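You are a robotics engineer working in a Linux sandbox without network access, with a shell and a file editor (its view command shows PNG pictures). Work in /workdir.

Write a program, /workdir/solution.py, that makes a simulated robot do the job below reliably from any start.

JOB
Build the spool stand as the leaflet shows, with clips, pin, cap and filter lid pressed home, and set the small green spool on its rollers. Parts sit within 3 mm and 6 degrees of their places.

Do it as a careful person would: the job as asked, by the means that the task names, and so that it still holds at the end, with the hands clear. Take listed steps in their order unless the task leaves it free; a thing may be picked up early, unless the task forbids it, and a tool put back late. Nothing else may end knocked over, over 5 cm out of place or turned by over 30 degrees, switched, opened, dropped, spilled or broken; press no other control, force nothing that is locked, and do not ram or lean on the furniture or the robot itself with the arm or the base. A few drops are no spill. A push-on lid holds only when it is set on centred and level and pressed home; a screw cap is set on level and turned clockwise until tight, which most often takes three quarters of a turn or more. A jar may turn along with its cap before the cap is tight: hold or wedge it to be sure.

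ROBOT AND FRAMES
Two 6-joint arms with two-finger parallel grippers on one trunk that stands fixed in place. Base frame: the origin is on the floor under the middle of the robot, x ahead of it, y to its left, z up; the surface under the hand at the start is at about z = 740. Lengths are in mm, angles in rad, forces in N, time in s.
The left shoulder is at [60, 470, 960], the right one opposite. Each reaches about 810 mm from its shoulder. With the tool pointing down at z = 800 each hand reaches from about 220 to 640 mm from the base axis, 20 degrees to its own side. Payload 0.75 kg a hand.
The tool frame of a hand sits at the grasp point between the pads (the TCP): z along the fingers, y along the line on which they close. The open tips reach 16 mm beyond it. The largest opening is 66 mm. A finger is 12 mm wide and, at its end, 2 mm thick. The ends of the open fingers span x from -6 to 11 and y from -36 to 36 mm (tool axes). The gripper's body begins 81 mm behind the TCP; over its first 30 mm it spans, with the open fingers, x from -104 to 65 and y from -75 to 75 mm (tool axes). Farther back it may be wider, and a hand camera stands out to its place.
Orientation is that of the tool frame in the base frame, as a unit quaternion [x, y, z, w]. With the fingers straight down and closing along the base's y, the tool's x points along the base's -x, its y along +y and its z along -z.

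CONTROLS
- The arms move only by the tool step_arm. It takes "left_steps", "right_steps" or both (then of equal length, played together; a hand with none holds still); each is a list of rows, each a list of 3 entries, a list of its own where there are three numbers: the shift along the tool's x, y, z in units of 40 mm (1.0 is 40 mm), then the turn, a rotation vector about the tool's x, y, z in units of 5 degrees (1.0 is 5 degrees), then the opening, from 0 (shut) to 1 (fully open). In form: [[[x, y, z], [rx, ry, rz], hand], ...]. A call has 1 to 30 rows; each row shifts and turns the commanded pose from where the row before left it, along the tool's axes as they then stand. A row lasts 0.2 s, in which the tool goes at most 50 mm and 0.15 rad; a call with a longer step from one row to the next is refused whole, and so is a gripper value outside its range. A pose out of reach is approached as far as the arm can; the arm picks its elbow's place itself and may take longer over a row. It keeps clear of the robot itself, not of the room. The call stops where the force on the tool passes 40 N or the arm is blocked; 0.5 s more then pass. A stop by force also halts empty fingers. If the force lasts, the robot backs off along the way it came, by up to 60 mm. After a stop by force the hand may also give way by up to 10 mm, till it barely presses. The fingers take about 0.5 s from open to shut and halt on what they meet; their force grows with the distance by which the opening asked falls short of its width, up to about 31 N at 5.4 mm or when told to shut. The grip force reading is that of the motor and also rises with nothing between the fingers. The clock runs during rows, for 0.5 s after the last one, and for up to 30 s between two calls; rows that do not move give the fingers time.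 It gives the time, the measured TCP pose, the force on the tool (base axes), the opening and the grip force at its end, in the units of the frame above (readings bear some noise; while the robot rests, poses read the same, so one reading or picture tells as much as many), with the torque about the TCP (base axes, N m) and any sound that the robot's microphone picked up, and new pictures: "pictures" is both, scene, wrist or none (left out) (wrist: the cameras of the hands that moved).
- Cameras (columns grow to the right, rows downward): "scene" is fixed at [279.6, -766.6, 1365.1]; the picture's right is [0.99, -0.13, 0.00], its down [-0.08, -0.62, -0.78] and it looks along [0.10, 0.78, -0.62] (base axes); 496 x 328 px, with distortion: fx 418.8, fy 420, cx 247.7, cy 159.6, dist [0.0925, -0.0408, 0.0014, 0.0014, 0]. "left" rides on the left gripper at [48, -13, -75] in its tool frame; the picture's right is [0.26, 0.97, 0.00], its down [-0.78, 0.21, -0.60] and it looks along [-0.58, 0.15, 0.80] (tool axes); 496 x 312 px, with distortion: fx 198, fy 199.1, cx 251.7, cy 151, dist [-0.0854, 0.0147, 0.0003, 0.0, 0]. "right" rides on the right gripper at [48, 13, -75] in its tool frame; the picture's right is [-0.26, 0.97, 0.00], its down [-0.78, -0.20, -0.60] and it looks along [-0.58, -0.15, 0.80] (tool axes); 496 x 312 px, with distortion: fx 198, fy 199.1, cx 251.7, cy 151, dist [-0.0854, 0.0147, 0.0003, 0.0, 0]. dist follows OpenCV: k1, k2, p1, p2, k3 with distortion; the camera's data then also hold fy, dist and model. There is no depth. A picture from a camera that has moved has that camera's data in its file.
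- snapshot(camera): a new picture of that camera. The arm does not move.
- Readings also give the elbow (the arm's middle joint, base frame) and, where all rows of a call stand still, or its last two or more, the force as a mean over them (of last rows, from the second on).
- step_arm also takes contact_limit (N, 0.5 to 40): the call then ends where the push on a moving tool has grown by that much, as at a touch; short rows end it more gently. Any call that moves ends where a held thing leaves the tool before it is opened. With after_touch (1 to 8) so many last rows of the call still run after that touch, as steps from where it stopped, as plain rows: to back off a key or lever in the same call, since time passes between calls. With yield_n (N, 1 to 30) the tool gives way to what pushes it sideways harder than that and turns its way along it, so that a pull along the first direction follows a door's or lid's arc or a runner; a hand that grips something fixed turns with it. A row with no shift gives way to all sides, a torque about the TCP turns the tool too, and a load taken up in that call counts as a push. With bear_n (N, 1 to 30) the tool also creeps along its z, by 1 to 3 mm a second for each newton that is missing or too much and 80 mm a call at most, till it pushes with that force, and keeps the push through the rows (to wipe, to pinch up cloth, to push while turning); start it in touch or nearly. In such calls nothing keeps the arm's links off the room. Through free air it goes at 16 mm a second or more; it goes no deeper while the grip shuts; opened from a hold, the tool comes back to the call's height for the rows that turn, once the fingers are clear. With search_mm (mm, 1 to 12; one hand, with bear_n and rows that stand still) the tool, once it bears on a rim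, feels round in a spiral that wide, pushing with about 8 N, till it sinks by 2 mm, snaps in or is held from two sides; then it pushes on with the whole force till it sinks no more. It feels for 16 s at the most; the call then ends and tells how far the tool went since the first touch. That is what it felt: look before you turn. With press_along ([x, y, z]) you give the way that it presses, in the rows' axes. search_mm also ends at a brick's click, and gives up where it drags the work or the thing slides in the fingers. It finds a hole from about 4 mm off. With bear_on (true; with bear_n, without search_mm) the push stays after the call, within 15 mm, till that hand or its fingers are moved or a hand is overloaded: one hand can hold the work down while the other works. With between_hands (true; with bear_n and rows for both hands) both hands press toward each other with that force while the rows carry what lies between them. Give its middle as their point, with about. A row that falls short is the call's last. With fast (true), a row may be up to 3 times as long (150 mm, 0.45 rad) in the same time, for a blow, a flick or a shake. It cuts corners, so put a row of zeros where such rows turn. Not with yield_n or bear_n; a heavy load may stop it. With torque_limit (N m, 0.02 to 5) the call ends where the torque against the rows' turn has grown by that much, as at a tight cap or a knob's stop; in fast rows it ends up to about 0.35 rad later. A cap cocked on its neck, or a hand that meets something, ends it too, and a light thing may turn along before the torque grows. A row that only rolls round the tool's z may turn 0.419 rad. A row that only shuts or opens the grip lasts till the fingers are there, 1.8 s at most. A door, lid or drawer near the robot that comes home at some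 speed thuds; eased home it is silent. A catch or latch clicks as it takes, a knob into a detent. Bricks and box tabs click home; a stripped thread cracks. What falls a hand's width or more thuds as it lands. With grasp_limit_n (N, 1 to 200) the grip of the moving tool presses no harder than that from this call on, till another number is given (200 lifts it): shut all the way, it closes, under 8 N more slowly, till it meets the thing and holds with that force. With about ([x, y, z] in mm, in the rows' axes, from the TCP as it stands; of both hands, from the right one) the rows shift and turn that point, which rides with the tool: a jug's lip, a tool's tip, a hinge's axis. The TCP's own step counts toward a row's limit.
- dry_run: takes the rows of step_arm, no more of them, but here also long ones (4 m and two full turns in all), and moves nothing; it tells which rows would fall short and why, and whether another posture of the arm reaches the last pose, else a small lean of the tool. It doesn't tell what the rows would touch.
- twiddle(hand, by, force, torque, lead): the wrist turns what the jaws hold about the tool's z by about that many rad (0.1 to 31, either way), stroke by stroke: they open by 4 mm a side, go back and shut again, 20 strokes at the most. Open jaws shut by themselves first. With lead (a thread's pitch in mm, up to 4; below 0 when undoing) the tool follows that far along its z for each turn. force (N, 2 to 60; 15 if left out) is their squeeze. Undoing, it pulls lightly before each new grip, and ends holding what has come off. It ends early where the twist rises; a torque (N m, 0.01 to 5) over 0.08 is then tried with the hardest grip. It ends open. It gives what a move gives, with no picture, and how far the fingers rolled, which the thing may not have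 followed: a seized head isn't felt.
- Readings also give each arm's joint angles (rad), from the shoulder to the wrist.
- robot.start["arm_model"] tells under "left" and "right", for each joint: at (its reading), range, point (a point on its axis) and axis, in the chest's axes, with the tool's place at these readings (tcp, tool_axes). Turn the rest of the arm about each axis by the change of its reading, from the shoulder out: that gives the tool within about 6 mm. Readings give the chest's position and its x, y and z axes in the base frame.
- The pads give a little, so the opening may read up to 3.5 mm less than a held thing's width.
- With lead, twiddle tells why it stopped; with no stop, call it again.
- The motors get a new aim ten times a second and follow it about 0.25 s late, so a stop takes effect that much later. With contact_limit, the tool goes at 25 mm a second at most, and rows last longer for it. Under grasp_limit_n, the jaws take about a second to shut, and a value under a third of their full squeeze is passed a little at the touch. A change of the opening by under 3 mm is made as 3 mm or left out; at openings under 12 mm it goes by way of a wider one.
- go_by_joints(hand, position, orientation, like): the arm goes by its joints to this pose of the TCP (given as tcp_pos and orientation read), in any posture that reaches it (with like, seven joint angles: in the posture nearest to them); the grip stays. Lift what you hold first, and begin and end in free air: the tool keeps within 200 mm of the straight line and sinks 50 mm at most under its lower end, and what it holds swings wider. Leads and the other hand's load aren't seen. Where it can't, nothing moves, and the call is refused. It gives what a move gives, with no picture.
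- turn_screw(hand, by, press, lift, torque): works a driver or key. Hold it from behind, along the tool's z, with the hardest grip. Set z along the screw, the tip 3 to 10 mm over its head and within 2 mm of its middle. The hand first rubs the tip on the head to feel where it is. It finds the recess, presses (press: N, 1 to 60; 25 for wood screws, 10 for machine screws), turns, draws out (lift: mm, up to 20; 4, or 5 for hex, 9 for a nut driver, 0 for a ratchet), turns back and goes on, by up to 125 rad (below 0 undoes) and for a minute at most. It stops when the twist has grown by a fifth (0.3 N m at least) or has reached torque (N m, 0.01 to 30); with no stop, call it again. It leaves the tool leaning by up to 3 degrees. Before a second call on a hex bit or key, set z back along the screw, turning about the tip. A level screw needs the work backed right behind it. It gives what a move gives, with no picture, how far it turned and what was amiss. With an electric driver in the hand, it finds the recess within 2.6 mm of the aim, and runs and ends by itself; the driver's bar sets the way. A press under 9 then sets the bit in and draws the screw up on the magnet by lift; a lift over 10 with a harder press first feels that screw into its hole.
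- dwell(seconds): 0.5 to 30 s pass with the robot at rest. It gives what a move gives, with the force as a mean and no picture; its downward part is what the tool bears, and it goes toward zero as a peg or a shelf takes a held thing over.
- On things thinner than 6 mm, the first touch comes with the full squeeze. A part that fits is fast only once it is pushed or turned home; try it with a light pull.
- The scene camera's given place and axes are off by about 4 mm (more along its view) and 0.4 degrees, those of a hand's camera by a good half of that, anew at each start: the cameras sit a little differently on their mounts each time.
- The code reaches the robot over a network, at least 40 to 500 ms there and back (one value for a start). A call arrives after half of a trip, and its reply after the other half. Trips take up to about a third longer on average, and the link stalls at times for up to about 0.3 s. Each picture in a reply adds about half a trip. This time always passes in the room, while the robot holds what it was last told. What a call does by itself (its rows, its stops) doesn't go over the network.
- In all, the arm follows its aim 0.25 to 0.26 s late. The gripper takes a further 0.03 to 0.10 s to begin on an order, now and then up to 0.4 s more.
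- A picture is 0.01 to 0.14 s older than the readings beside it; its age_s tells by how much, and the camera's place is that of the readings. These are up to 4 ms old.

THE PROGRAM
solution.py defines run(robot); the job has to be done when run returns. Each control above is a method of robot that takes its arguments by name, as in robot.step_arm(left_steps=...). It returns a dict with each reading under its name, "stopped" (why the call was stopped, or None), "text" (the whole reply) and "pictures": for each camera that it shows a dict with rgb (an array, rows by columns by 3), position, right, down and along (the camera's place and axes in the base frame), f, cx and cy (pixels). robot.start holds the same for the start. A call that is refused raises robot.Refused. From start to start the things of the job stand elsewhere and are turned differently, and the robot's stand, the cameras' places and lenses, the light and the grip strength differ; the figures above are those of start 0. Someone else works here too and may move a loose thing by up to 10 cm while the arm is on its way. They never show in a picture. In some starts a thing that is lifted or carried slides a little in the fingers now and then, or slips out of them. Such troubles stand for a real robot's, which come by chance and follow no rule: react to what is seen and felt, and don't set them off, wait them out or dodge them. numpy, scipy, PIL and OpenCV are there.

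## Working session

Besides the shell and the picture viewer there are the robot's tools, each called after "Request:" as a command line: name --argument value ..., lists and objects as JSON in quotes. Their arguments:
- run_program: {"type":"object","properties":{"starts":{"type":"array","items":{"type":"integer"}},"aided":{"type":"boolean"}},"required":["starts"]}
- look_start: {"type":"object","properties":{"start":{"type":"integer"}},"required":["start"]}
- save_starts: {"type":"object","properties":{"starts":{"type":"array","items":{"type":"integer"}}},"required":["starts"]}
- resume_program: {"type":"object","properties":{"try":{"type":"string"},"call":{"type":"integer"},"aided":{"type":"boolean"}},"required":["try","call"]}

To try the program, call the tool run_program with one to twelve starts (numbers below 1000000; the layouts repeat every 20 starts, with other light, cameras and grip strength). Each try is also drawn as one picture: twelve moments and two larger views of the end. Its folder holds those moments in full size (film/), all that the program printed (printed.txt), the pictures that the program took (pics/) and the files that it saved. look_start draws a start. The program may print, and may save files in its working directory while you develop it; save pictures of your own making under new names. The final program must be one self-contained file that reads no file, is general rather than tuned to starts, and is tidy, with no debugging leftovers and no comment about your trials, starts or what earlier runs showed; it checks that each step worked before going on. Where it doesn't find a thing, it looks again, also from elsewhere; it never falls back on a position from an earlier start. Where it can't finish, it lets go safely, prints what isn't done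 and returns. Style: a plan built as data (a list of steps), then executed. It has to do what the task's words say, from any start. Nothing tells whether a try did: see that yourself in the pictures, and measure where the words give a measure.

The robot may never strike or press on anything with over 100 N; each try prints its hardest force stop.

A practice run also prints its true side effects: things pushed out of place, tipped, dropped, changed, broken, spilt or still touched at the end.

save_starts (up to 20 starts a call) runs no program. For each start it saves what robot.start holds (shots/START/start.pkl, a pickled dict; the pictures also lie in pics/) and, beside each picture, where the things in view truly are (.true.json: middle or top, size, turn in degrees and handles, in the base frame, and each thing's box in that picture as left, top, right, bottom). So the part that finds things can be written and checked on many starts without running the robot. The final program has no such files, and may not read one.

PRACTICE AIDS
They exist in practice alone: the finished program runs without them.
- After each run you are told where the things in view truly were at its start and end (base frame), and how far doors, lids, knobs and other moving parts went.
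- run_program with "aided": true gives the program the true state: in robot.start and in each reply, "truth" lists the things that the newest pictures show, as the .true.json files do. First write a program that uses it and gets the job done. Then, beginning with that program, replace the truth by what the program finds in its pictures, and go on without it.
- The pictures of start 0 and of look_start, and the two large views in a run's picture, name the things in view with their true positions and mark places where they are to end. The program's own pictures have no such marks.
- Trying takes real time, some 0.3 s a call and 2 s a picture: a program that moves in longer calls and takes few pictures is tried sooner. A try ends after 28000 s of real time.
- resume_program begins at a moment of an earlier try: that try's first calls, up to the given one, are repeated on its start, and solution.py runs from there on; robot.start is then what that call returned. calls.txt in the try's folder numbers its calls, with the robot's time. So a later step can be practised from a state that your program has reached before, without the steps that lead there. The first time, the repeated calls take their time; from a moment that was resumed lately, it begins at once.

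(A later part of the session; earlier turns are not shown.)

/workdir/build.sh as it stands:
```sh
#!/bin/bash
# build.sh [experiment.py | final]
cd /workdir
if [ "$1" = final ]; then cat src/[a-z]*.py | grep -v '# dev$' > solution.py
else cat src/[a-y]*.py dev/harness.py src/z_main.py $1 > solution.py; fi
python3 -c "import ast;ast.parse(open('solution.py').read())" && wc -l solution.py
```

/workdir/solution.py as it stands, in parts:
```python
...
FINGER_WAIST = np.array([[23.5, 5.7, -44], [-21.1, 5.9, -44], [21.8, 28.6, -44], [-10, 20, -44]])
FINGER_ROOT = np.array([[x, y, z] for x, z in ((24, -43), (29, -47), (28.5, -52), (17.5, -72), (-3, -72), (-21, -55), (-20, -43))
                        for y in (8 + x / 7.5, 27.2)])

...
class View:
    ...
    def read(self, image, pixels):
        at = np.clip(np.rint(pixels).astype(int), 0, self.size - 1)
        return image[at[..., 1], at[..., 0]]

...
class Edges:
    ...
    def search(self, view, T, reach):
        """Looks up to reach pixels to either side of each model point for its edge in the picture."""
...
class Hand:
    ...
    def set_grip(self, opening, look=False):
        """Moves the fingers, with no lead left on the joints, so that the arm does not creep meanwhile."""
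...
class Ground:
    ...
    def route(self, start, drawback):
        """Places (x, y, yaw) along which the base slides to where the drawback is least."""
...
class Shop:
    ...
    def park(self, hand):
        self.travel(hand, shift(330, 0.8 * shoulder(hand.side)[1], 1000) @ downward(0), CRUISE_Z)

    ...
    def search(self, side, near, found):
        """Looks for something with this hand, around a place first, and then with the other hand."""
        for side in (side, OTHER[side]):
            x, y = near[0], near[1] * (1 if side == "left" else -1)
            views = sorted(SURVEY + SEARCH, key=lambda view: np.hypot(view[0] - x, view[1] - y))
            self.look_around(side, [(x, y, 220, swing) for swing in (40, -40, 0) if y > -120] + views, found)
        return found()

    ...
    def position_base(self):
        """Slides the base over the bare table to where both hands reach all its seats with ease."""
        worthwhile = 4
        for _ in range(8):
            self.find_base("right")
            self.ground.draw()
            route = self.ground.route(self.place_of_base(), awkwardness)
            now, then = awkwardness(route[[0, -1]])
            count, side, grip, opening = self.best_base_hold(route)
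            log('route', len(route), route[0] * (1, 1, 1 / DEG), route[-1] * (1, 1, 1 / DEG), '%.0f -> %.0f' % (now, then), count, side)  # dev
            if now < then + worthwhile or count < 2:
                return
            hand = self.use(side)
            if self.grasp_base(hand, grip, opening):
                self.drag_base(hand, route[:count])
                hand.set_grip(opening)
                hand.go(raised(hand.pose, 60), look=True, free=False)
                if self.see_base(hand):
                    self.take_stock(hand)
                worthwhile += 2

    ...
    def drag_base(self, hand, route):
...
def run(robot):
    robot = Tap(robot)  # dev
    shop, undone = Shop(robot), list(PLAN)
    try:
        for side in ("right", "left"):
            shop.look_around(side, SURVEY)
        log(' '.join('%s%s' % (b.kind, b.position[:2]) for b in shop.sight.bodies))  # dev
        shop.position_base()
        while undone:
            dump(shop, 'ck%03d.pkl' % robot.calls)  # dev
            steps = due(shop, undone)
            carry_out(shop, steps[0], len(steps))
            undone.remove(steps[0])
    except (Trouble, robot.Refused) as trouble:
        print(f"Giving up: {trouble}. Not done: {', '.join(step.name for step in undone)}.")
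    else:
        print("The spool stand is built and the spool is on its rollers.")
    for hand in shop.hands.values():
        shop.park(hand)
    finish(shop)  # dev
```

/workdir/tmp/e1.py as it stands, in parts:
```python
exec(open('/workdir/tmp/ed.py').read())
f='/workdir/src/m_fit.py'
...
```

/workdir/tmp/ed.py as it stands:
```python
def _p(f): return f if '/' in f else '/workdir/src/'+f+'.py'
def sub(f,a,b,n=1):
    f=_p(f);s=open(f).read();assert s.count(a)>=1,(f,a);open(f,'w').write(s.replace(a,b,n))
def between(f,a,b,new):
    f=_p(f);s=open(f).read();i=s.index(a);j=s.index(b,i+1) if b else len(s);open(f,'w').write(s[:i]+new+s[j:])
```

```bash
cd /workdir && cat src/[a-y]*.py dev/harness.py src/z_main.py > /tmp/x.py; diff /tmp/x.py solution.py && echo same; cat tmp/sum.py; cat tmp/final.py; ls -la src; find runs -type f | head; python3 -c "import pyflakes" ; nproc; free -g
```

```text
same
import sys,glob,re
for d in sorted(glob.glob(f'/workdir/runs/{sys.argv[1]}*/')):
    L=[l.rstrip() for l in open(d+'printed.txt') if l.strip()]
    print('##',d.split('/')[-2]);cur='';out=[]
    for l in L:
        w=l.split()
        if len(w)<2 or w[1]=='found':continue
        if w[1]=='==': out.append(f"{w[0]}:{w[2]}({w[-5][0]}{w[-3]},{w[-1]})");continue
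        if w[1] in('try','tamp','press','search'):
            if out: out[-1]+={'try':'t','tamp':'T','search':'s','press':'p'}[w[1]]
            if 'stopped' in l and w[1]!='search': out.append('\n   !'+l[:200]+'\n  ')
        elif w[1] in ('hover','around','shut'):
            if 'False' in l and out: out[-1]+=w[1][0].upper()
        elif w[1]=='seat':
            if ' 0.00 ' in l.split('[')[0] and out: out[-1]+='?'+''.join('01'[x!='0.00'] for x in l.split('[')[0].split()[2:])
        elif w[1]=='load':
            v=[float(x) for x in re.findall(r'-?[\d.]+',l.split('[')[1])]
            out[-1]+='!' if w[2]=='0.00' else '.'
            if max(abs(v[0]),abs(v[2]))>3.5 or abs(v[4])>6: out[-1]+='<%.0f,%.0f,%.0f>'%(v[0],v[2],v[4])
        elif w[1]=='left':
            if 'False' in l: out[-1]+='L'
        elif w[1]=='back': out[-1]+='B%s/%s'%(w[3][:-2],w[5])
        elif 'test of put' in l or 'base unseen' in l or 'is built' in l: pass
        elif w[1] in('aim','slid','route','watch') or w[1:3]==['base','down']: pass
        elif w[1].startswith('base['): out.append('%d things\n  '%l.count('['))
        else: out.append('\n   !'+l[:150]+'\n  ')
    print('  ',re.sub(r'\n\s*\n','\n',' '.join(out)))
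import pickle,sys,glob,re,numpy as np
# last true place of each part in the base's frame
np.set_printoptions(suppress=True,precision=0,linewidth=200)
for d in sorted(sum([glob.glob(f'/workdir/runs/{a}*/') for a in sys.argv[1:]],[])):
    R=pickle.load(open(d+'replies.pkl','rb'));base=sp=None
    for c,name,k,r in R[1:]:
        for t in r.get('truth') or []:
            if t['name']=='spool stand base': base=t
            if 'green' in t['name']: sp=t
    a=np.radians(base['yaw']);p=np.array(sp['centre'])-base['centre']
    print(d[14:-1],'spool x %.1f y %.1f z %.0f yaw %.0f'%(p[0]*np.cos(a)+p[1]*np.sin(a)+47.5,-p[0]*np.sin(a)+p[1]*np.cos(a),sp['centre'][2],(sp['yaw']-base['yaw']+90)%180-90),sp['tilt'])
total 136
drwxr-xr-x  2 agent agent  4096 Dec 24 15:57 .
drwxr-xr-x 10 agent agent  4096 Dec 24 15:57 ..
-rw-r--r--  1 agent agent  2056 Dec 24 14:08 a_head.py
-rw-r--r--  1 agent agent  1604 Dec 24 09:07 b_colour.py
-rw-r--r--  1 agent agent  7277 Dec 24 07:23 c_solid.py
-rw-r--r--  1 agent agent  3277 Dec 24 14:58 d_shapes.py
-rw-r--r--  1 agent agent 12329 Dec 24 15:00 e_view.py
-rw-r--r--  1 agent agent  2606 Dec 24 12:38 f_arm.py
-rw-r--r--  1 agent agent  4042 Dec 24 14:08 g_belief.py
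-rw-r--r--  1 agent agent  9779 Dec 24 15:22 h_hand.py
-rw-r--r--  1 agent agent 14316 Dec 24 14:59 i_sight.py
-rw-r--r--  1 agent agent  3538 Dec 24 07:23 j_ground.py
-rw-r--r--  1 agent agent  5312 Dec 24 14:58 k_plan.py
-rw-r--r--  1 agent agent 16282 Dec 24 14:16 l_shop.py
-rw-r--r--  1 agent agent 21503 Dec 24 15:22 m_fit.py
-rw-r--r--  1 agent agent  2408 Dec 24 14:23 z_main.py
runs/032_start38/v0128_clip_around.jpg
runs/032_start38/v0016_stock.jpg
runs/032_start38/v0186_wad_shut.pkl
runs/032_start38/v0243_pulley_load.jpg
runs/032_start38/v0101_roller_load.jpg
runs/032_start38/v0063_cheek_shut.jpg
runs/032_start38/v0298_stock.jpg
runs/032_start38/v0085_roller_shut.jpg
runs/032_start38/v0049_cheek_seat.jpg
runs/032_start38/v0237_pulley_around.jpg
2
               total        used        free      shared  buff/cache   available
Mem:               3           0           3           0           0           3
Swap:              0           0           0Traceback (most recent call last):
  File "<string>", line 1, in <module>
    import pyflakes
ModuleNotFoundError: No module named 'pyflakes'
```

```bash
cd /workdir && cat > tmp/lint.py <<'EOF'
import ast,re,collections
s=open('/workdir/solution.py').read();t=ast.parse(s)
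for i,l in enumerate(s.split('\n'),1):
    if len(l)>125: print('long',i,len(l))
    if re.search(r'\blog\(|shot\(self|dump\(|# dev|open\(|imwrite|pickle',l): print('dev?',i,l)
words=collections.Counter(re.findall(r'[A-Za-z_]\w*',s))
for n in ast.walk(t):
    names=[]
    if isinstance(n,(ast.FunctionDef,ast.ClassDef)): names=[n.name]
    elif isinstance(n,ast.Name) and isinstance(n.ctx,ast.Store): names=[n.id]
    elif isinstance(n,ast.Attribute) and isinstance(n.ctx,ast.Store): names=[n.attr]
    elif isinstance(n,ast.alias): names=[n.asname or n.name]
    for x in names:
        if words[x]<2 and not x.startswith('_'): print('unused',x,n.lineno)
import builtins,symtable
top=symtable.symtable(s,'s','exec');known={x.get_name() for x in top.get_symbols() if x.is_assigned() or x.is_imported() or x.is_namespace()}|set(dir(builtins))
def walk(tb):
    for x in tb.get_symbols():
        if x.is_global() and x.is_referenced() and x.get_name() not in known: print('undefined',x.get_name(),tb.get_name())
    for c in tb.get_children(): walk(c)
walk(top)
loads={n.attr for n in ast.walk(t) if isinstance(n,ast.Attribute) and isinstance(n.ctx,ast.Load)}
for n in ast.walk(t):
    if isinstance(n,ast.Attribute) and isinstance(n.ctx,ast.Store) and n.attr not in loads: print('never read',n.attr,n.lineno)
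EOF
python3 - <<'EOF'
exec(open('/workdir/tmp/ed.py').read())
sub('d_shapes','''FINGER_ROOT = np.array([[x, y, z] for x, z in ((24, -43), (29, -47), (28.5, -52), (17.5, -72), (-3, -72), (-21, -55), (-20, -43))
                        for y in (8 + x / 7.5, 27.2)])''','''ROOT_PROFILE = (24, -43), (29, -47), (28.5, -52), (17.5, -72), (-3, -72), (-21, -55), (-20, -43)
FINGER_ROOT = np.array([[x, y, z] for x, z in ROOT_PROFILE for y in (8 + x / 7.5, 27.2)])''')
sub('l_shop','''                self.drag_base(hand, route[:count])
                hand.set_grip(opening)
''','''                try:
                    self.drag_base(hand, route[:count])
                finally:
                    hand.set_grip(opening)
''')
sub('z_main','''    for hand in shop.hands.values():
        shop.park(hand)
''','''    for hand in shop.hands.values():
        with suppress(robot.Refused):
            shop.park(hand)
''')
EOF
./build.sh final && python3 tmp/lint.py && cp solution.py old/final_047.py
```

```text
2124 solution.py
dev? 906     def snapshot(self):
```

Request:
run_program --starts '[436,437,438,439,440,441,442,443,444,445,446,447]'

```text
start 436: the program ran to its end; ended at 708 s after 304 calls; force stops 0; side effects: none; picture: runs/047_start436/film.png
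truly, at the start (base frame, mm): spool stand base middle [484.0, 33.0, 750.0], turned 47.0 degrees; side cheek middle [364.0, 355.0, 770.0], turned -74.0 degrees; spool roller middle [409.0, 275.0, 758.0], turned -74.0 degrees; side cheek middle [422.0, 372.0, 770.0], turned -74.0 degrees; spool roller middle [424.0, 223.0, 758.0], turned -74.0 degrees; filter pot middle [455.0, -168.0, 761.0], turned -88.0 degrees; filter wad middle [458.0, -238.0, 759.0], turned -88.0 degrees; guide pulley middle [533.0, -235.0, 751.0], turned -88.0 degrees; small green spool middle [518.0, 345.0, 814.0], turned -74.0 degrees; axle clip middle [380.0, -167.0, 756.0], turned -88.0 degrees; axle clip middle [382.0, -222.0, 756.0], turned -88.0 degrees; axle clip middle [384.0, -277.0, 756.0], turned -88.0 degrees; axle clip middle [387.0, -331.0, 756.0], turned -88.0 degrees; filter lid middle [461.0, -313.0, 752.0], turned -88.0 degrees; pulley pin middle [530.0, -165.0, 764.0], turned -88.0 degrees; pin cap middle [536.0, -310.0, 751.0], turned -88.0 degrees
truly, at the end (base frame, mm): spool stand base middle [425.0, -15.0, 750.0], turned -24.0 degrees; side cheek middle [368.0, -27.0, 772.0], turned -24.0 degrees; spool roller middle [416.0, -12.0, 780.0], turned 156.0 degrees; filter pot middle [472.0, -36.0, 763.0], turned -52.0 degrees; guide pulley middle [517.0, -56.0, 767.0], turned 50.0 degrees; small green spool middle [382.0, 6.0, 851.0], turned -24.0 degrees; axle clip middle [402.0, -42.0, 798.0], turned 156.0 degrees; axle clip middle [333.0, -11.0, 798.0], turned 155.0 degrees; filter lid middle [472.0, -36.0, 782.0], turned -47.0 degrees; pin cap middle [517.0, -56.0, 783.0], turned -73.0 degrees; spool stand parts tray middle [461.0, 327.0, 746.0], turned -74.0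 degrees; spool stand fittings tray middle [461.0, -249.0, 748.0], turned -86.0 degrees
The spool stand is built and the spool is on its rollers.

start 437: the program ran to its end; ended at 639 s after 282 calls; force stops 0; side effects: none; picture: runs/047_start437/film.png
truly, at the start (base frame, mm): spool stand base middle [396.0, 18.0, 750.0], turned -140.0 degrees; side cheek middle [321.0, 359.0, 770.0], turned -80.0 degrees; spool roller middle [356.0, 274.0, 758.0], turned -80.0 degrees; side cheek middle [381.0, 369.0, 770.0], turned -80.0 degrees; spool roller middle [366.0, 220.0, 758.0], turned -80.0 degrees; filter pot middle [425.0, -254.0, 761.0], turned -102.0 degrees; filter wad middle [409.0, -322.0, 759.0], turned -102.0 degrees; guide pulley middle [483.0, -338.0, 751.0], turned -102.0 degrees; small green spool middle [473.0, 331.0, 814.0], turned -80.0 degrees; axle clip middle [352.0, -233.0, 756.0], turned -102.0 degrees; axle clip middle [341.0, -286.0, 756.0], turned -102.0 degrees; axle clip middle [329.0, -340.0, 756.0], turned -102.0 degrees; axle clip middle [317.0, -394.0, 756.0], turned -102.0 degrees; filter lid middle [393.0, -395.0, 752.0], turned -102.0 degrees; pulley pin middle [498.0, -270.0, 764.0], turned -102.0 degrees; pin cap middle [466.0, -412.0, 751.0], turned -102.0 degrees
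truly, at the end (base frame, mm): spool stand base middle [324.0, -44.0, 750.0], turned -109.0 degrees; side cheek middle [371.0, -10.0, 772.0], turned -109.0 degrees; side cheek middle [307.0, 12.0, 772.0], turned 71.0 degrees; spool roller middle [327.0, -35.0, 780.0], turned -109.0 degrees; filter pot middle [307.0, -92.0, 763.0], turned -86.0 degrees; guide pulley middle [292.0, -140.0, 767.0], turned -68.0 degrees; small green spool middle [340.0, 1.0, 851.0], turned -109.0 degrees; axle clip middle [383.0, 26.0, 798.0], turned -109.0 degrees; axle clip middle [319.0, 48.0, 798.0], turned -109.0 degrees; axle clip middle [295.0, -24.0, 798.0], turned -110.0 degrees; filter lid middle [307.0, -92.0, 782.0], turned -61.0 degrees; pin cap middle [291.0, -139.0, 783.0], turned -53.0 degrees; spool stand fittings tray middle [410.0, -334.0, 748.0], turned -102.0 degrees; spool stand parts tray middle [414.0, 319.0, 746.0], turned -80.0 degrees
wad in the pot, attempt 1: the part is not as it was
The spool stand is built and the spool is on its rollers.

start 438: the program ran to its end; ended at 617 s after 333 calls; force stops 0; side effects: none; picture: runs/047_start438/film.png
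truly, at the start (base frame, mm): spool stand base middle [429.0, -9.0, 750.0], turned -52.0 degrees; side cheek middle [363.0, 339.0, 770.0], turned -85.0 degrees; spool roller middle [391.0, 252.0, 758.0], turned -85.0 degrees; side cheek middle [423.0, 345.0, 770.0], turned -85.0 degrees; spool roller middle [396.0, 198.0, 758.0], turned -85.0 degrees; filter pot middle [475.0, -221.0, 761.0], turned -88.0 degrees; filter wad middle [477.0, -291.0, 759.0], turned -88.0 degrees; guide pulley middle [552.0, -288.0, 751.0], turned -88.0 degrees; small green spool middle [512.0, 299.0, 814.0], turned -85.0 degrees; axle clip middle [399.0, -219.0, 756.0], turned -88.0 degrees; axle clip middle [401.0, -274.0, 756.0], turned -88.0 degrees; axle clip middle [403.0, -329.0, 756.0], turned -88.0 degrees; axle clip middle [405.0, -384.0, 756.0], turned -88.0 degrees; filter lid middle [480.0, -366.0, 752.0], turned -88.0 degrees; pulley pin middle [549.0, -218.0, 764.0], turned -88.0 degrees; pin cap middle [555.0, -363.0, 751.0], turned -88.0 degrees
truly, at the end (base frame, mm): spool stand base middle [417.0, -21.0, 750.0], turned -38.0 degrees; side cheek middle [359.0, -19.0, 772.0], turned -38.0 degrees; side cheek middle [400.0, 35.0, 772.0], turned 142.0 degrees; spool roller middle [409.0, -16.0, 780.0], turned 142.0 degrees; filter pot middle [458.0, -53.0, 763.0], turned -79.0 degrees; guide pulley middle [496.0, -83.0, 767.0], turned -147.0 degrees; small green spool middle [379.0, 8.0, 851.0], turned -38.0 degrees; axle clip middle [328.0, 5.0, 798.0], turned -38.0 degrees; axle clip middle [389.0, -42.0, 798.0], turned -38.0 degrees; axle clip middle [430.0, 12.0, 798.0], turned -37.0 degrees; axle clip middle [370.0, 58.0, 798.0], turned -37.0 degrees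; filter lid middle [458.0, -53.0, 782.0], turned -66.0 degrees; pin cap middle [497.0, -83.0, 783.0], turned -112.0 degrees; spool stand parts tray middle [453.0, 294.0, 746.0], turned -85.0 degrees; spool stand fittings tray middle [480.0, -303.0, 748.0], turned -87.0 degrees
clip over an axle, attempt 1: the place cannot be reached with the part held like this
The spool stand is built and the spool is on its rollers.

start 439: the program ran to its end; ended at 583 s after 271 calls; force stops 0; side effects: none; picture: runs/047_start439/film.png
truly, at the start (base frame, mm): spool stand base middle [333.0, 90.0, 750.0], turned 81.0 degrees; side cheek middle [310.0, 447.0, 770.0], turned -90.0 degrees; spool roller middle [329.0, 358.0, 758.0], turned -90.0 degrees; side cheek middle [370.0, 447.0, 770.0], turned -90.0 degrees; spool roller middle [329.0, 303.0, 758.0], turned -90.0 degrees; filter pot middle [432.0, -132.0, 761.0], turned -92.0 degrees; filter wad middle [429.0, -202.0, 759.0], turned -92.0 degrees; guide pulley middle [504.0, -206.0, 751.0], turned -92.0 degrees; small green spool middle [455.0, 392.0, 814.0], turned -90.0 degrees; axle clip middle [357.0, -124.0, 756.0], turned -92.0 degrees; axle clip middle [355.0, -179.0, 756.0], turned -92.0 degrees; axle clip middle [352.0, -234.0, 756.0], turned -92.0 degrees; axle clip middle [350.0, -289.0, 756.0], turned -92.0 degrees; filter lid middle [426.0, -277.0, 752.0], turned -92.0 degrees; pulley pin middle [507.0, -136.0, 764.0], turned -92.0 degrees; pin cap middle [501.0, -281.0, 751.0], turned -92.0 degrees
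truly, at the end (base frame, mm): spool stand base middle [349.0, -34.0, 750.0], turned -6.0 degrees; side cheek middle [298.0, -62.0, 772.0], turned 174.0 degrees; spool roller middle [263.0, -24.0, 780.0], turned -6.0 degrees; side cheek middle [305.0, 5.0, 772.0], turned 174.0 degrees; spool roller middle [340.0, -33.0, 780.0], turned 174.0 degrees; filter pot middle [400.0, -39.0, 763.0], turned -77.0 degrees; guide pulley middle [449.0, -44.0, 767.0], turned -78.0 degrees; small green spool middle [302.0, -27.0, 851.0], turned -6.0 degrees; axle clip middle [336.0, -66.0, 798.0], turned 173.0 degrees; axle clip middle [260.0, -58.0, 798.0], turned 173.0 degrees; filter lid middle [400.0, -39.0, 782.0], turned -74.0 degrees; pin cap middle [450.0, -44.0, 783.0], turned -59.0 degrees; spool stand parts tray middle [395.0, 392.0, 746.0], turned -91.0 degrees; spool stand fittings tray middle [431.0, -222.0, 748.0], turned -93.0 degrees; spool stand leaflet middle [666.0, 232.0, 873.0], turned -90.0 degrees
clip over an axle, attempt 1: the part is not as it was
pin in its hole, attempt 1: the part is not as it was
pulley on the pin, attempt 1: the part is not as it was
The spool stand is built and the spool is on its rollers.

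start 440: the program ran to its end; ended at 599 s after 312 calls; force stops 0; side effects: none; picture: runs/047_start440/film.png
truly, at the start (base frame, mm): spool stand base middle [432.0, 56.0, 750.0], turned 91.0 degrees; side cheek middle [369.0, 394.0, 770.0], turned -84.0 degrees; spool roller middle [399.0, 308.0, 758.0], turned -84.0 degrees; side cheek middle [429.0, 400.0, 770.0], turned -84.0 degrees; spool roller middle [405.0, 253.0, 758.0], turned -84.0 degrees; filter pot middle [434.0, -185.0, 761.0], turned -75.0 degrees; filter wad middle [452.0, -253.0, 759.0], turned -75.0 degrees; guide pulley middle [524.0, -234.0, 751.0], turned -75.0 degrees; small green spool middle [519.0, 357.0, 814.0], turned -84.0 degrees; axle clip middle [360.0, -199.0, 756.0], turned -75.0 degrees; axle clip middle [374.0, -252.0, 756.0], turned -75.0 degrees; axle clip middle [388.0, -305.0, 756.0], turned -75.0 degrees; axle clip middle [402.0, -358.0, 756.0], turned -75.0 degrees; filter lid middle [471.0, -325.0, 752.0], turned -75.0 degrees; pulley pin middle [507.0, -166.0, 764.0], turned -75.0 degrees; pin cap middle [543.0, -306.0, 751.0], turned -75.0 degrees
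truly, at the end (base frame, mm): spool stand base middle [372.0, -12.0, 750.0], turned -34.0 degrees; side cheek middle [314.0, -13.0, 772.0], turned -34.0 degrees; spool roller middle [301.0, 36.0, 780.0], turned -34.0 degrees; side cheek middle [352.0, 43.0, 772.0], turned 146.0 degrees; filter pot middle [415.0, -40.0, 763.0], turned -69.0 degrees; guide pulley middle [456.0, -68.0, 767.0], turned -111.0 degrees; small green spool middle [332.0, 14.0, 851.0], turned -34.0 degrees; axle clip middle [283.0, 8.0, 798.0], turned -34.0 degrees; axle clip middle [346.0, -35.0, 798.0], turned -34.0 degrees; axle clip middle [383.0, 22.0, 798.0], turned -33.0 degrees; axle clip middle [320.0, 64.0, 798.0], turned -34.0 degrees; filter lid middle [415.0, -40.0, 782.0], turned -56.0 degrees; pin cap middle [456.0, -68.0, 783.0], turned -88.0 degrees; spool stand parts tray middle [460.0, 350.0, 746.0], turned -84.0 degrees; spool stand fittings tray middle [458.0, -262.0, 748.0], turned -75.0 degrees
pulley on the pin, attempt 1: the part is not as it was
The spool stand is built and the spool is on its rollers.

start 441: the program ran to its end; ended at 641 s after 304 calls; force stops 0; side effects: none; picture: runs/047_start441/film.png
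truly, at the start (base frame, mm): spool stand base middle [476.0, 100.0, 750.0], turned -74.0 degrees; side cheek middle [331.0, 474.0, 770.0], turned -85.0 degrees; spool roller middle [359.0, 387.0, 758.0], turned -85.0 degrees; side cheek middle [391.0, 479.0, 770.0], turned -85.0 degrees; spool roller middle [364.0, 333.0, 758.0], turned -85.0 degrees; filter pot middle [389.0, -148.0, 761.0], turned -75.0 degrees; filter wad middle [407.0, -215.0, 759.0], turned -75.0 degrees; guide pulley middle [480.0, -195.0, 751.0], turned -75.0 degrees; small green spool middle [480.0, 434.0, 814.0], turned -85.0 degrees; axle clip middle [315.0, -163.0, 756.0], turned -75.0 degrees; axle clip middle [330.0, -216.0, 756.0], turned -75.0 degrees; axle clip middle [344.0, -269.0, 756.0], turned -75.0 degrees; axle clip middle [359.0, -322.0, 756.0], turned -75.0 degrees; filter lid middle [427.0, -287.0, 752.0], turned -75.0 degrees; pin cap middle [500.0, -267.0, 751.0], turned -75.0 degrees; spool stand fittings tray middle [415.0, -223.0, 748.0], turned -75.0 degrees
truly, at the end (base frame, mm): spool stand base middle [366.0, 11.0, 750.0], turned -26.0 degrees; side cheek middle [308.0, 2.0, 772.0], turned -26.0 degrees; side cheek middle [338.0, 63.0, 772.0], turned 154.0 degrees; filter pot middle [411.0, -12.0, 763.0], turned -64.0 degrees; guide pulley middle [455.0, -34.0, 767.0], turned 178.0 degrees; small green spool middle [324.0, 33.0, 851.0], turned -26.0 degrees; axle clip middle [342.0, -15.0, 798.0], turned 152.0 degrees; axle clip middle [274.0, 19.0, 798.0], turned -27.0 degrees; axle clip middle [304.0, 80.0, 798.0], turned -26.0 degrees; axle clip middle [372.0, 46.0, 798.0], turned -26.0 degrees; filter lid middle [411.0, -12.0, 782.0], turned -42.0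 degrees; pin cap middle [455.0, -34.0, 784.0], turned -42.0 degrees; spool stand parts tray middle [421.0, 428.0, 746.0], turned -85.0 degrees; spool stand fittings tray middle [416.0, -226.0, 748.0], turned -75.0 degrees
The spool stand is built and the spool is on its rollers.

start 442: the program ran to its end; ended at 597 s after 295 calls; force stops 0; side effects: none; picture: runs/047_start442/film.png
truly, at the start (base frame, mm): spool stand base middle [427.0, 53.0, 750.0], turned 108.0 degrees; side cheek middle [290.0, 416.0, 770.0], turned -85.0 degrees; spool roller middle [317.0, 329.0, 758.0], turned -85.0 degrees; side cheek middle [350.0, 421.0, 770.0], turned -85.0 degrees; spool roller middle [322.0, 274.0, 758.0], turned -85.0 degrees; filter pot middle [350.0, -186.0, 761.0], turned -94.0 degrees; filter wad middle [346.0, -256.0, 759.0], turned -94.0 degrees; guide pulley middle [420.0, -261.0, 751.0], turned -94.0 degrees; small green spool middle [439.0, 375.0, 814.0], turned -85.0 degrees; axle clip middle [275.0, -176.0, 756.0], turned -94.0 degrees; axle clip middle [272.0, -231.0, 756.0], turned -94.0 degrees; axle clip middle [268.0, -286.0, 756.0], turned -94.0 degrees; axle clip middle [265.0, -341.0, 756.0], turned -94.0 degrees; filter lid middle [341.0, -331.0, 752.0], turned -94.0 degrees; pulley pin middle [425.0, -191.0, 764.0], turned -94.0 degrees; pin cap middle [416.0, -336.0, 751.0], turned -94.0 degrees
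truly, at the end (base frame, mm): spool stand base middle [362.0, -11.0, 750.0], turned -22.0 degrees; side cheek middle [305.0, -24.0, 772.0], turned -23.0 degrees; spool roller middle [354.0, -7.0, 780.0], turned 157.0 degrees; filter pot middle [410.0, -31.0, 763.0], turned -82.0 degrees; guide pulley middle [455.0, -49.0, 767.0], turned -93.0 degrees; small green spool middle [319.0, 7.0, 851.0], turned -23.0 degrees; axle clip middle [340.0, -39.0, 798.0], turned 157.0 degrees; axle clip middle [270.0, -10.0, 798.0], turned 157.0 degrees; filter lid middle [410.0, -31.0, 782.0], turned -73.0 degrees; pin cap middle [455.0, -49.0, 783.0], turned -76.0 degrees; spool stand parts tray middle [379.0, 369.0, 746.0], turned -86.0 degrees; spool stand fittings tray middle [350.0, -267.0, 748.0], turned -94.0 degrees
roller in its notches, attempt 1: the part is not in the fingers
The spool stand is built and the spool is on its rollers.

start 443: the program ran to its end; ended at 659 s after 314 calls; force stops 0; side effects: none; picture: runs/047_start443/film.png
truly, at the start (base frame, mm): spool stand base middle [486.0, 37.0, 750.0], turned 67.0 degrees; side cheek middle [345.0, 430.0, 770.0], turned -87.0 degrees; spool roller middle [369.0, 342.0, 758.0], turned -87.0 degrees; side cheek middle [405.0, 433.0, 770.0], turned -87.0 degrees; spool roller middle [372.0, 287.0, 758.0], turned -87.0 degrees; filter pot middle [432.0, -186.0, 761.0], turned -80.0 degrees; filter wad middle [443.0, -255.0, 759.0], turned -80.0 degrees; guide pulley middle [517.0, -242.0, 751.0], turned -80.0 degrees; small green spool middle [493.0, 383.0, 814.0], turned -87.0 degrees; axle clip middle [357.0, -193.0, 756.0], turned -80.0 degrees; axle clip middle [366.0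, -247.0, 756.0], turned -80.0 degrees; axle clip middle [375.0, -302.0, 756.0], turned -80.0 degrees; axle clip middle [384.0, -356.0, 756.0], turned -80.0 degrees; filter lid middle [456.0, -329.0, 752.0], turned -80.0 degrees; pin cap middle [530.0, -316.0, 751.0], turned -80.0 degrees; spool stand fittings tray middle [450.0, -264.0, 748.0], turned -80.0 degrees
truly, at the end (base frame, mm): spool stand base middle [406.0, -31.0, 750.0], turned -23.0 degrees; side cheek middle [349.0, -44.0, 772.0], turned 157.0 degrees; side cheek middle [375.0, 19.0, 772.0], turned 157.0 degrees; spool roller middle [397.0, -28.0, 780.0], turned 157.0 degrees; filter pot middle [454.0, -50.0, 763.0], turned -89.0 degrees; guide pulley middle [499.0, -70.0, 767.0], turned 58.0 degrees; small green spool middle [362.0, -13.0, 851.0], turned -23.0 degrees; axle clip middle [410.0, 4.0, 798.0], turned -23.0 degrees; axle clip middle [340.0, 34.0, 798.0], turned -23.0 degrees; axle clip middle [384.0, -58.0, 798.0], turned 156.0 degrees; axle clip middle [314.0, -29.0, 798.0], turned 156.0 degrees; filter lid middle [454.0, -50.0, 782.0], turned -55.0 degrees; pin cap middle [499.0, -69.0, 783.0], turned -77.0 degrees; spool stand parts tray middle [433.0, 379.0, 746.0], turned -87.0 degrees; spool stand fittings tray middle [448.0, -263.0, 748.0], turned -81.0 degrees
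The spool stand is built and the spool is on its rollers.

start 444: the program ran to its end; ended at 613 s after 285 calls; force stops 0; side effects: none; picture: runs/047_start444/film.png
truly, at the start (base frame, mm): spool stand base middle [482.0, -9.0, 750.0], turned 106.0 degrees; side cheek middle [381.0, 361.0, 770.0], turned -93.0 degrees; spool roller middle [396.0, 271.0, 758.0], turned -93.0 degrees; side cheek middle [441.0, 358.0, 770.0], turned -93.0 degrees; spool roller middle [393.0, 216.0, 758.0], turned -93.0 degrees; filter pot middle [456.0, -255.0, 761.0], turned -98.0 degrees; filter wad middle [446.0, -325.0, 759.0], turned -98.0 degrees; guide pulley middle [520.0, -335.0, 751.0], turned -98.0 degrees; small green spool middle [523.0, 299.0, 814.0], turned -93.0 degrees; axle clip middle [383.0, -239.0, 756.0], turned -98.0 degrees; axle clip middle [375.0, -294.0, 756.0], turned -98.0 degrees; axle clip middle [367.0, -348.0, 756.0], turned -98.0 degrees; axle clip middle [359.0, -403.0, 756.0], turned -98.0 degrees; filter lid middle [435.0, -399.0, 752.0], turned -98.0 degrees; pulley pin middle [530.0, -266.0, 764.0], turned -98.0 degrees; pin cap middle [509.0, -410.0, 751.0], turned -98.0 degrees
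truly, at the end (base frame, mm): spool stand base middle [363.0, -49.0, 750.0], turned -104.0 degrees; side cheek middle [407.0, -11.0, 772.0], turned 76.0 degrees; side cheek middle [342.0, 6.0, 772.0], turned 76.0 degrees; spool roller middle [365.0, -39.0, 780.0], turned -104.0 degrees; filter pot middle [351.0, -98.0, 763.0], turned -71.0 degrees; guide pulley middle [338.0, -146.0, 767.0], turned -59.0 degrees; small green spool middle [376.0, -3.0, 851.0], turned -104.0 degrees; axle clip middle [351.0, 43.0, 798.0], turned -105.0 degrees; axle clip middle [398.0, -48.0, 798.0], turned -105.0 degrees; axle clip middle [332.0, -31.0, 798.0], turned -105.0 degrees; filter lid middle [351.0, -98.0, 782.0], turned -57.0 degrees; pin cap middle [337.0, -147.0, 783.0], turned -46.0 degrees; spool stand fittings tray middle [445.0, -336.0, 748.0], turned -98.0 degrees; spool stand parts tray middle [463.0, 302.0, 746.0], turned -93.0 degrees
The spool stand is built and the spool is on its rollers.

start 445: the program ran to its end; ended at 613 s after 318 calls; force stops 0; side effects: none; picture: runs/047_start445/film.png
truly, at the start (base frame, mm): spool stand base middle [409.0, 137.0, 750.0], turned -95.0 degrees; side cheek middle [311.0, 520.0, 770.0], turned -86.0 degrees; spool roller middle [337.0, 432.0, 758.0], turned -86.0 degrees; side cheek middle [371.0, 524.0, 770.0], turned -86.0 degrees; spool roller middle [341.0, 378.0, 758.0], turned -86.0 degrees; filter pot middle [420.0, -88.0, 761.0], turned -87.0 degrees; filter wad middle [424.0, -158.0, 759.0], turned -87.0 degrees; guide pulley middle [498.0, -154.0, 751.0], turned -87.0 degrees; small green spool middle [460.0, 476.0, 814.0], turned -86.0 degrees; axle clip middle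 [345.0, -87.0, 756.0], turned -87.0 degrees; axle clip middle [348.0, -142.0, 756.0], turned -87.0 degrees; axle clip middle [350.0, -197.0, 756.0], turned -87.0 degrees; axle clip middle [353.0, -252.0, 756.0], turned -87.0 degrees; filter lid middle [427.0, -233.0, 752.0], turned -87.0 degrees; pulley pin middle [495.0, -84.0, 764.0], turned -87.0 degrees; pin cap middle [502.0, -229.0, 751.0], turned -87.0 degrees
truly, at the end (base frame, mm): spool stand base middle [356.0, 9.0, 750.0], turned -5.0 degrees; side cheek middle [306.0, -21.0, 772.0], turned 175.0 degrees; spool roller middle [271.0, 16.0, 780.0], turned -5.0 degrees; side cheek middle [312.0, 47.0, 772.0], turned 175.0 degrees; spool roller middle [347.0, 9.0, 780.0], turned 175.0 degrees; filter pot middle [407.0, 4.0, 763.0], turned -79.0 degrees; guide pulley middle [456.0, 1.0, 767.0], turned 99.0 degrees; small green spool middle [309.0, 13.0, 851.0], turned -5.0 degrees; axle clip middle [349.0, 44.0, 799.0], turned -5.0 degrees; axle clip middle [274.0, 50.0, 798.0], turned 174.0 degrees; axle clip middle [344.0, -24.0, 798.0], turned 173.0 degrees; axle clip middle [268.0, -18.0, 798.0], turned 174.0 degrees; filter lid middle [407.0, 4.0, 782.0], turned -67.0 degrees; pin cap middle [457.0, 1.0, 783.0], turned -56.0 degrees; spool stand parts tray middle [400.0, 471.0, 746.0], turned -86.0 degrees; spool stand fittings tray middle [426.0, -179.0, 748.0], turned -88.0 degrees
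clip over an axle, attempt 1: the part is not as it was
clip over an axle, attempt 1: the part is not as it was
pulley on the pin, attempt 1: the part is not as it was
spool on the rollers, attempt 1: the part is not in the fingers
The spool stand is built and the spool is on its rollers.

start 446: the program ran to its end; ended at 698 s after 311 calls; force stops 0; side effects: none; picture: runs/047_start446/film.png
truly, at the start (base frame, mm): spool stand base middle [450.0, 57.0, 750.0], turned 21.0 degrees; side cheek middle [402.0, 399.0, 770.0], turned -88.0 degrees; spool roller middle [425.0, 311.0, 758.0], turned -88.0 degrees; side cheek middle [461.0, 401.0, 770.0], turned -88.0 degrees; spool roller middle [427.0, 256.0, 758.0], turned -88.0 degrees; filter pot middle [485.0, -136.0, 761.0], turned -96.0 degrees; filter wad middle [478.0, -206.0, 759.0], turned -96.0 degrees; guide pulley middle [553.0, -214.0, 751.0], turned -96.0 degrees; small green spool middle [548.0, 351.0, 814.0], turned -88.0 degrees; axle clip middle [411.0, -123.0, 756.0], turned -96.0 degrees; axle clip middle [406.0, -178.0, 756.0], turned -96.0 degrees; axle clip middle [400.0, -233.0, 756.0], turned -96.0 degrees; axle clip middle [394.0, -288.0, 756.0], turned -96.0 degrees; filter lid middle [470.0, -280.0, 752.0], turned -96.0 degrees; pin cap middle [545.0, -288.0, 751.0], turned -96.0 degrees; spool stand fittings tray middle [482.0, -216.0, 748.0], turned -96.0 degrees
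truly, at the end (base frame, mm): spool stand base middle [419.0, 4.0, 750.0], turned -25.0 degrees; side cheek middle [362.0, -6.0, 772.0], turned -25.0 degrees; side cheek middle [391.0, 55.0, 772.0], turned 155.0 degrees; spool roller middle [411.0, 8.0, 780.0], turned 155.0 degrees; filter pot middle [465.0, -18.0, 763.0], turned -86.0 degrees; guide pulley middle [510.0, -39.0, 767.0], turned -139.0 degrees; small green spool middle [376.0, 24.0, 851.0], turned -25.0 degrees; axle clip middle [396.0, -23.0, 798.0], turned 153.0 degrees; axle clip middle [327.0, 10.0, 798.0], turned 153.0 degrees; axle clip middle [356.0, 71.0, 798.0], turned -25.0 degrees; axle clip middle [425.0, 39.0, 798.0], turned -23.0 degrees; filter lid middle [465.0, -18.0, 782.0], turned -77.0 degrees; pin cap middle [510.0, -38.0, 783.0], turned -79.0 degrees; spool stand parts tray middle [488.0, 347.0, 746.0], turned -88.0 degrees; spool stand fittings tray middle [479.0, -219.0, 748.0], turned -95.0 degrees
The spool stand is built and the spool is on its rollers.

start 447: the program ran to its end; ended at 693 s after 306 calls; force stops 0; side effects: none; picture: runs/047_start447/film.png
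truly, at the start (base frame, mm): spool stand base middle [428.0, -7.0, 750.0], turned 112.0 degrees; side cheek middle [311.0, 330.0, 770.0], turned -78.0 degrees; spool roller middle [349.0, 247.0, 758.0], turned -78.0 degrees; side cheek middle [369.0, 342.0, 770.0], turned -78.0 degrees; spool roller middle [361.0, 193.0, 758.0], turned -78.0 degrees; filter pot middle [410.0, -217.0, 761.0], turned -83.0 degrees; filter wad middle [419.0, -287.0, 759.0], turned -83.0 degrees; guide pulley middle [494.0, -277.0, 751.0], turned -83.0 degrees; small green spool middle [464.0, 308.0, 814.0], turned -78.0 degrees; axle clip middle [335.0, -222.0, 756.0], turned -83.0 degrees; axle clip middle [342.0, -277.0, 756.0], turned -83.0 degrees; axle clip middle [350.0, -331.0, 756.0], turned -83.0 degrees; axle clip middle [357.0, -386.0, 756.0], turned -83.0 degrees; filter lid middle [429.0, -361.0, 752.0], turned -83.0 degrees; pulley pin middle [485.0, -208.0, 764.0], turned -83.0 degrees; pin cap middle [504.0, -351.0, 751.0], turned -83.0 degrees
truly, at the end (base frame, mm): spool stand base middle [384.0, -22.0, 750.0], turned -17.0 degrees; side cheek middle [329.0, -41.0, 772.0], turned -17.0 degrees; side cheek middle [349.0, 24.0, 772.0], turned 163.0 degrees; spool roller middle [376.0, -20.0, 780.0], turned 163.0 degrees; filter pot middle [434.0, -38.0, 763.0], turned -77.0 degrees; guide pulley middle [479.0, -53.0, 767.0], turned 61.0 degrees; small green spool middle [339.0, -7.0, 851.0], turned -17.0 degrees; axle clip middle [385.0, 13.0, 798.0], turned -18.0 degrees; axle clip middle [313.0, 35.0, 798.0], turned 162.0 degrees; axle clip middle [365.0, -52.0, 798.0], turned 162.0 degrees; axle clip middle [293.0, -29.0, 798.0], turned 162.0 degrees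; filter lid middle [434.0, -38.0, 782.0], turned -57.0 degrees; pin cap middle [479.0, -53.0, 784.0], turned -60.0 degrees; spool stand fittings tray middle [424.0, -297.0, 748.0], turned -82.0 degrees; spool stand parts tray middle [405.0, 295.0, 746.0], turned -78.0 degrees
The spool stand is built and the spool is on its rollers.
```

View /workdir/runs/047_start445/film.png

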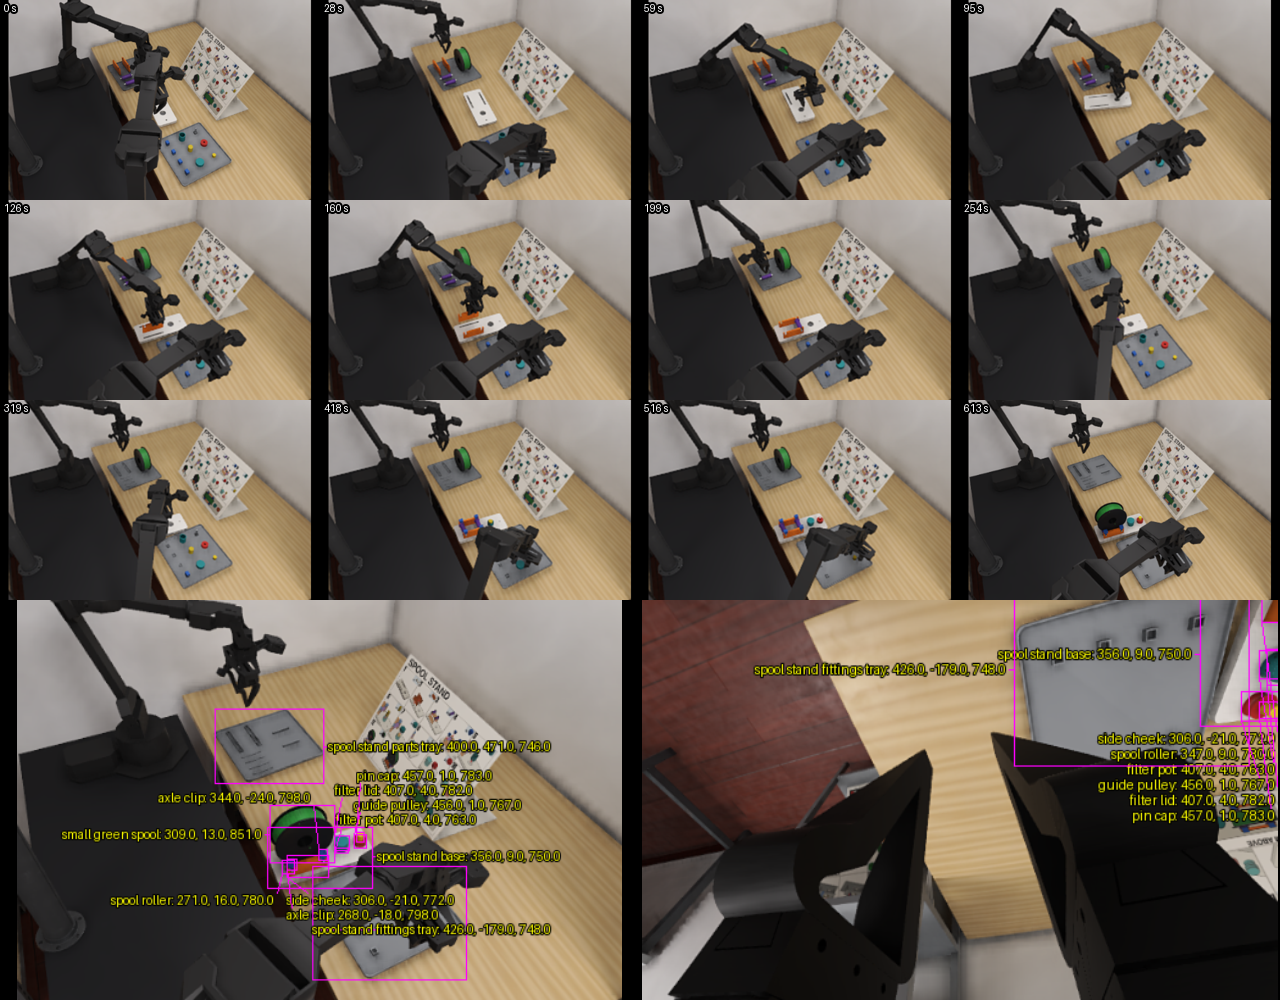

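```bash
cd /workdir; ls runs/047_start445 runs/047_start445/film; ls runs/047_start445/pics | head -5; ls runs/047_start445/pics | wc -l; tail -5 runs/047_start445/calls.txt | cut -c1-300; cat runs/047_start445/printed.txt
```

```text
runs/047_start445:
calls.txt
film
film.png
pics
printed.txt
solution.py

runs/047_start445/film:
00_0s.png
01_28s.png
02_59s.png
03_95s.png
04_126s.png
05_160s.png
06_199s.png
07_254s.png
08_319s.png
09_418s.png
10_516s.png
11_613s.png
000_left.json
000_left.png
000_right.json
000_right.png
000_scene.json
276
314 604.2 s step_arm
315 605.4 s step_arm
316 606.7 s step_arm
317 611.9 s step_arm
318 613.2 s step_arm
clip over an axle, attempt 1: the part is not as it was
clip over an axle, attempt 1: the part is not as it was
pulley on the pin, attempt 1: the part is not as it was
spool on the rollers, attempt 1: the part is not in the fingers
The spool stand is built and the spool is on its rollers.
```

```bash
cd /workdir && cat > tmp/measure.py <<'EOF'
import sys,numpy as np
P={'ch':([(-47.5,y) for y in(34,-34)],772),'ro':([(-47.5+x,0) for x in(38,-38)],780.5),'cl':([(-47.5+x,y) for x in(38,-38) for y in(34,-34)],798),
'po':([(51.5,0)],763),'li':([(51.5,0)],782),'pu':([(100.5,0)],767),'ca':([(100.5,0)],783.3),'sp':([(-47.5,0)],851.5)}
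for l in sys.stdin:
    if not l.strip(): continue
    n,*items=[x.split() for x in l.split(';')]
    bx,by,ba=map(float,n[1:]);a=np.radians(ba);out=[]
    for k,*v in items:
        v=list(map(float,v));d=np.array(v[:2])-(bx,by);p=np.array([d[0]*np.cos(a)+d[1]*np.sin(a),-d[0]*np.sin(a)+d[1]*np.cos(a)])
        e=min(np.linalg.norm(np.r_[p-q,v[2]-P[k][1]]) for q in P[k][0]);t=abs((v[3]-ba+90)%180-90) if len(v)>3 else 0
        out.append((e,t,k))
    w=max(out);print(n[0],len(out),'in view; worst %.1f mm (%s), worst turn %.0f deg;'%(w[0],w[2],max(o[1] for o in out)),'spool %.1f'%[o[0] for o in out if o[2]=='sp'][0])
EOF
python3 tmp/measure.py <<'EOF'
436 425 -15 -24;ch 368 -27 772 -24;ro 416 -12 780 156;po 472 -36 763;pu 517 -56 767;sp 382 6 851 -24;cl 402 -42 798 156;cl 333 -11 798 155;li 472 -36 782;ca 517 -56 783
437 324 -44 -109;ch 371 -10 772 -109;ch 307 12 772 71;ro 327 -35 780 -109;po 307 -92 763;pu 292 -140 767;sp 340 1 851 -109;cl 383 26 798 -109;cl 319 48 798 -109;cl 295 -24 798 -110;li 307 -92 782;ca 291 -139 783
438 417 -21 -38;ch 359 -19 772 -38;ch 400 35 772 142;ro 409 -16 780 142;po 458 -53 763;pu 496 -83 767;sp 379 8 851 -38;cl 328 5 798 -38;cl 389 -42 798 -38;cl 430 12 798 -37;cl 370 58 798 -37;li 458 -53 782;ca 497 -83 783
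439 349 -34 -6;ch 298 -62 772 174;ro 263 -24 780 -6;ch 305 5 772 174;ro 340 -33 780 174;po 400 -39 763;pu 449 -44 767;sp 302 -27 851 -6;cl 336 -66 798 173;cl 260 -58 798 173;li 400 -39 782;ca 450 -44 783
440 372 -12 -34;ch 314 -13 772 -34;ro 301 36 780 -34;ch 352 43 772 146;po 415 -40 763;pu 456 -68 767;sp 332 14 851 -34;cl 283 8 798 -34;cl 346 -35 798 -34;cl 383 22 798 -33;cl 320 64 798 -34;li 415 -40 782;ca 456 -68 783
441 366 11 -26;ch 308 2 772 -26;ch 338 63 772 154;po 411 -12 763;pu 455 -34 767;sp 324 33 851 -26;cl 342 -15 798 152;cl 274 19 798 -27;cl 304 80 798 -26;cl 372 46 798 -26;li 411 -12 782;ca 455 -34 784
442 362 -11 -22;ch 305 -24 772 -23;ro 354 -7 780 157;po 410 -31 763;pu 455 -49 767;sp 319 7 851 -23;cl 340 -39 798 157;cl 270 -10 798 157;li 410 -31 782;ca 455 -49 783
443 406 -31 -23;ch 349 -44 772 157;ch 375 19 772 157;ro 397 -28 780 157;po 454 -50 763;pu 499 -70 767;sp 362 -13 851 -23;cl 410 4 798 -23;cl 340 34 798 -23;cl 384 -58 798 156;cl 314 -29 798 156;li 454 -50 782;ca 499 -69 783
444 363 -49 -104;ch 407 -11 772 76;ch 342 6 772 76;ro 365 -39 780 -104;po 351 -98 763;pu 338 -146 767;sp 376 -3 851 -104;cl 351 43 798 -105;cl 398 -48 798 -105;cl 332 -31 798 -105;li 351 -98 782;ca 337 -147 783
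445 356 9 -5;ch 306 -21 772 175;ro 271 16 780 -5;ch 312 47 772 175;ro 347 9 780 175;po 407 4 763;pu 456 1 767;sp 309 13 851 -5;cl 349 44 799 -5;cl 274 50 798 174;cl 344 -24 798 173;cl 268 -18 798 174;li 407 4 782;ca 457 1 783
446 419 4 -25;ch 362 -6 772 -25;ch 391 55 772 155;ro 411 8 780 155;po 465 -18 763;pu 510 -39 767;sp 376 24 851 -25;cl 396 -23 798 153;cl 327 10 798 153;cl 356 71 798 -25;cl 425 39 798 -23;li 465 -18 782;ca 510 -38 783
447 384 -22 -17;ch 329 -41 772 -17;ch 349 24 772 163;ro 376 -20 780 163;po 434 -38 763;pu 479 -53 767;sp 339 -7 851 -17;cl 385 13 798 -18;cl 313 35 798 162;cl 365 -52 798 162;cl 293 -29 798 162;li 434 -38 782;ca 479 -53 784
EOF
cat > tmp/mont.py <<'EOF'
import sys,glob,cv2,numpy as np
run,a,b=sys.argv[1],int(sys.argv[2]),int(sys.argv[3]);cols=int(sys.argv[4]) if len(sys.argv)>4 else 4
fs=[f for f in sorted(glob.glob(f'/workdir/runs/{run}/pics/*.png')) if a<=int(f.split('/')[-1][:3])<=b and 'scene' not in f]
ims=[]
for f in fs:
    im=cv2.resize(cv2.imread(f)[::-1,::-1].copy(),(372,234),interpolation=cv2.INTER_AREA);cv2.putText(im,f.split('/')[-1][:-4],(4,14),0,.5,(0,255,255),1);ims.append(im)
while len(ims)%cols: ims.append(np.zeros_like(ims[0]))
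cv2.imwrite('/workdir/tmp/o.png',np.vstack([np.hstack(ims[i:i+cols]) for i in range(0,len(ims),cols)]));print(len(fs))
EOF
ls runs/047_start445/pics/*.png | tail -3; python3 tmp/mont.py 047_start445 120 140
```

```text
436 9 in view; worst 1.8 mm (sp), worst turn 1 deg; spool 1.8
437 11 in view; worst 1.2 mm (pu), worst turn 1 deg; spool 0.7
438 12 in view; worst 1.1 mm (ro), worst turn 1 deg; spool 0.8
439 11 in view; worst 2.1 mm (sp), worst turn 1 deg; spool 2.1
440 12 in view; worst 1.0 mm (sp), worst turn 1 deg; spool 1.0
441 11 in view; worst 1.8 mm (ca), worst turn 2 deg; spool 1.5
442 9 in view; worst 1.2 mm (sp), worst turn 1 deg; spool 1.2
443 12 in view; worst 1.4 mm (ca), worst turn 1 deg; spool 0.8
444 11 in view; worst 1.8 mm (ca), worst turn 1 deg; spool 1.6
445 13 in view; worst 1.2 mm (ca), worst turn 2 deg; spool 0.6
446 12 in view; worst 0.9 mm (ch), worst turn 2 deg; spool 0.5
447 12 in view; worst 2.1 mm (ca), worst turn 1 deg; spool 1.3
runs/047_start445/pics/350_left.png
runs/047_start445/pics/351_left.png
runs/047_start445/pics/360_left.png
8
```

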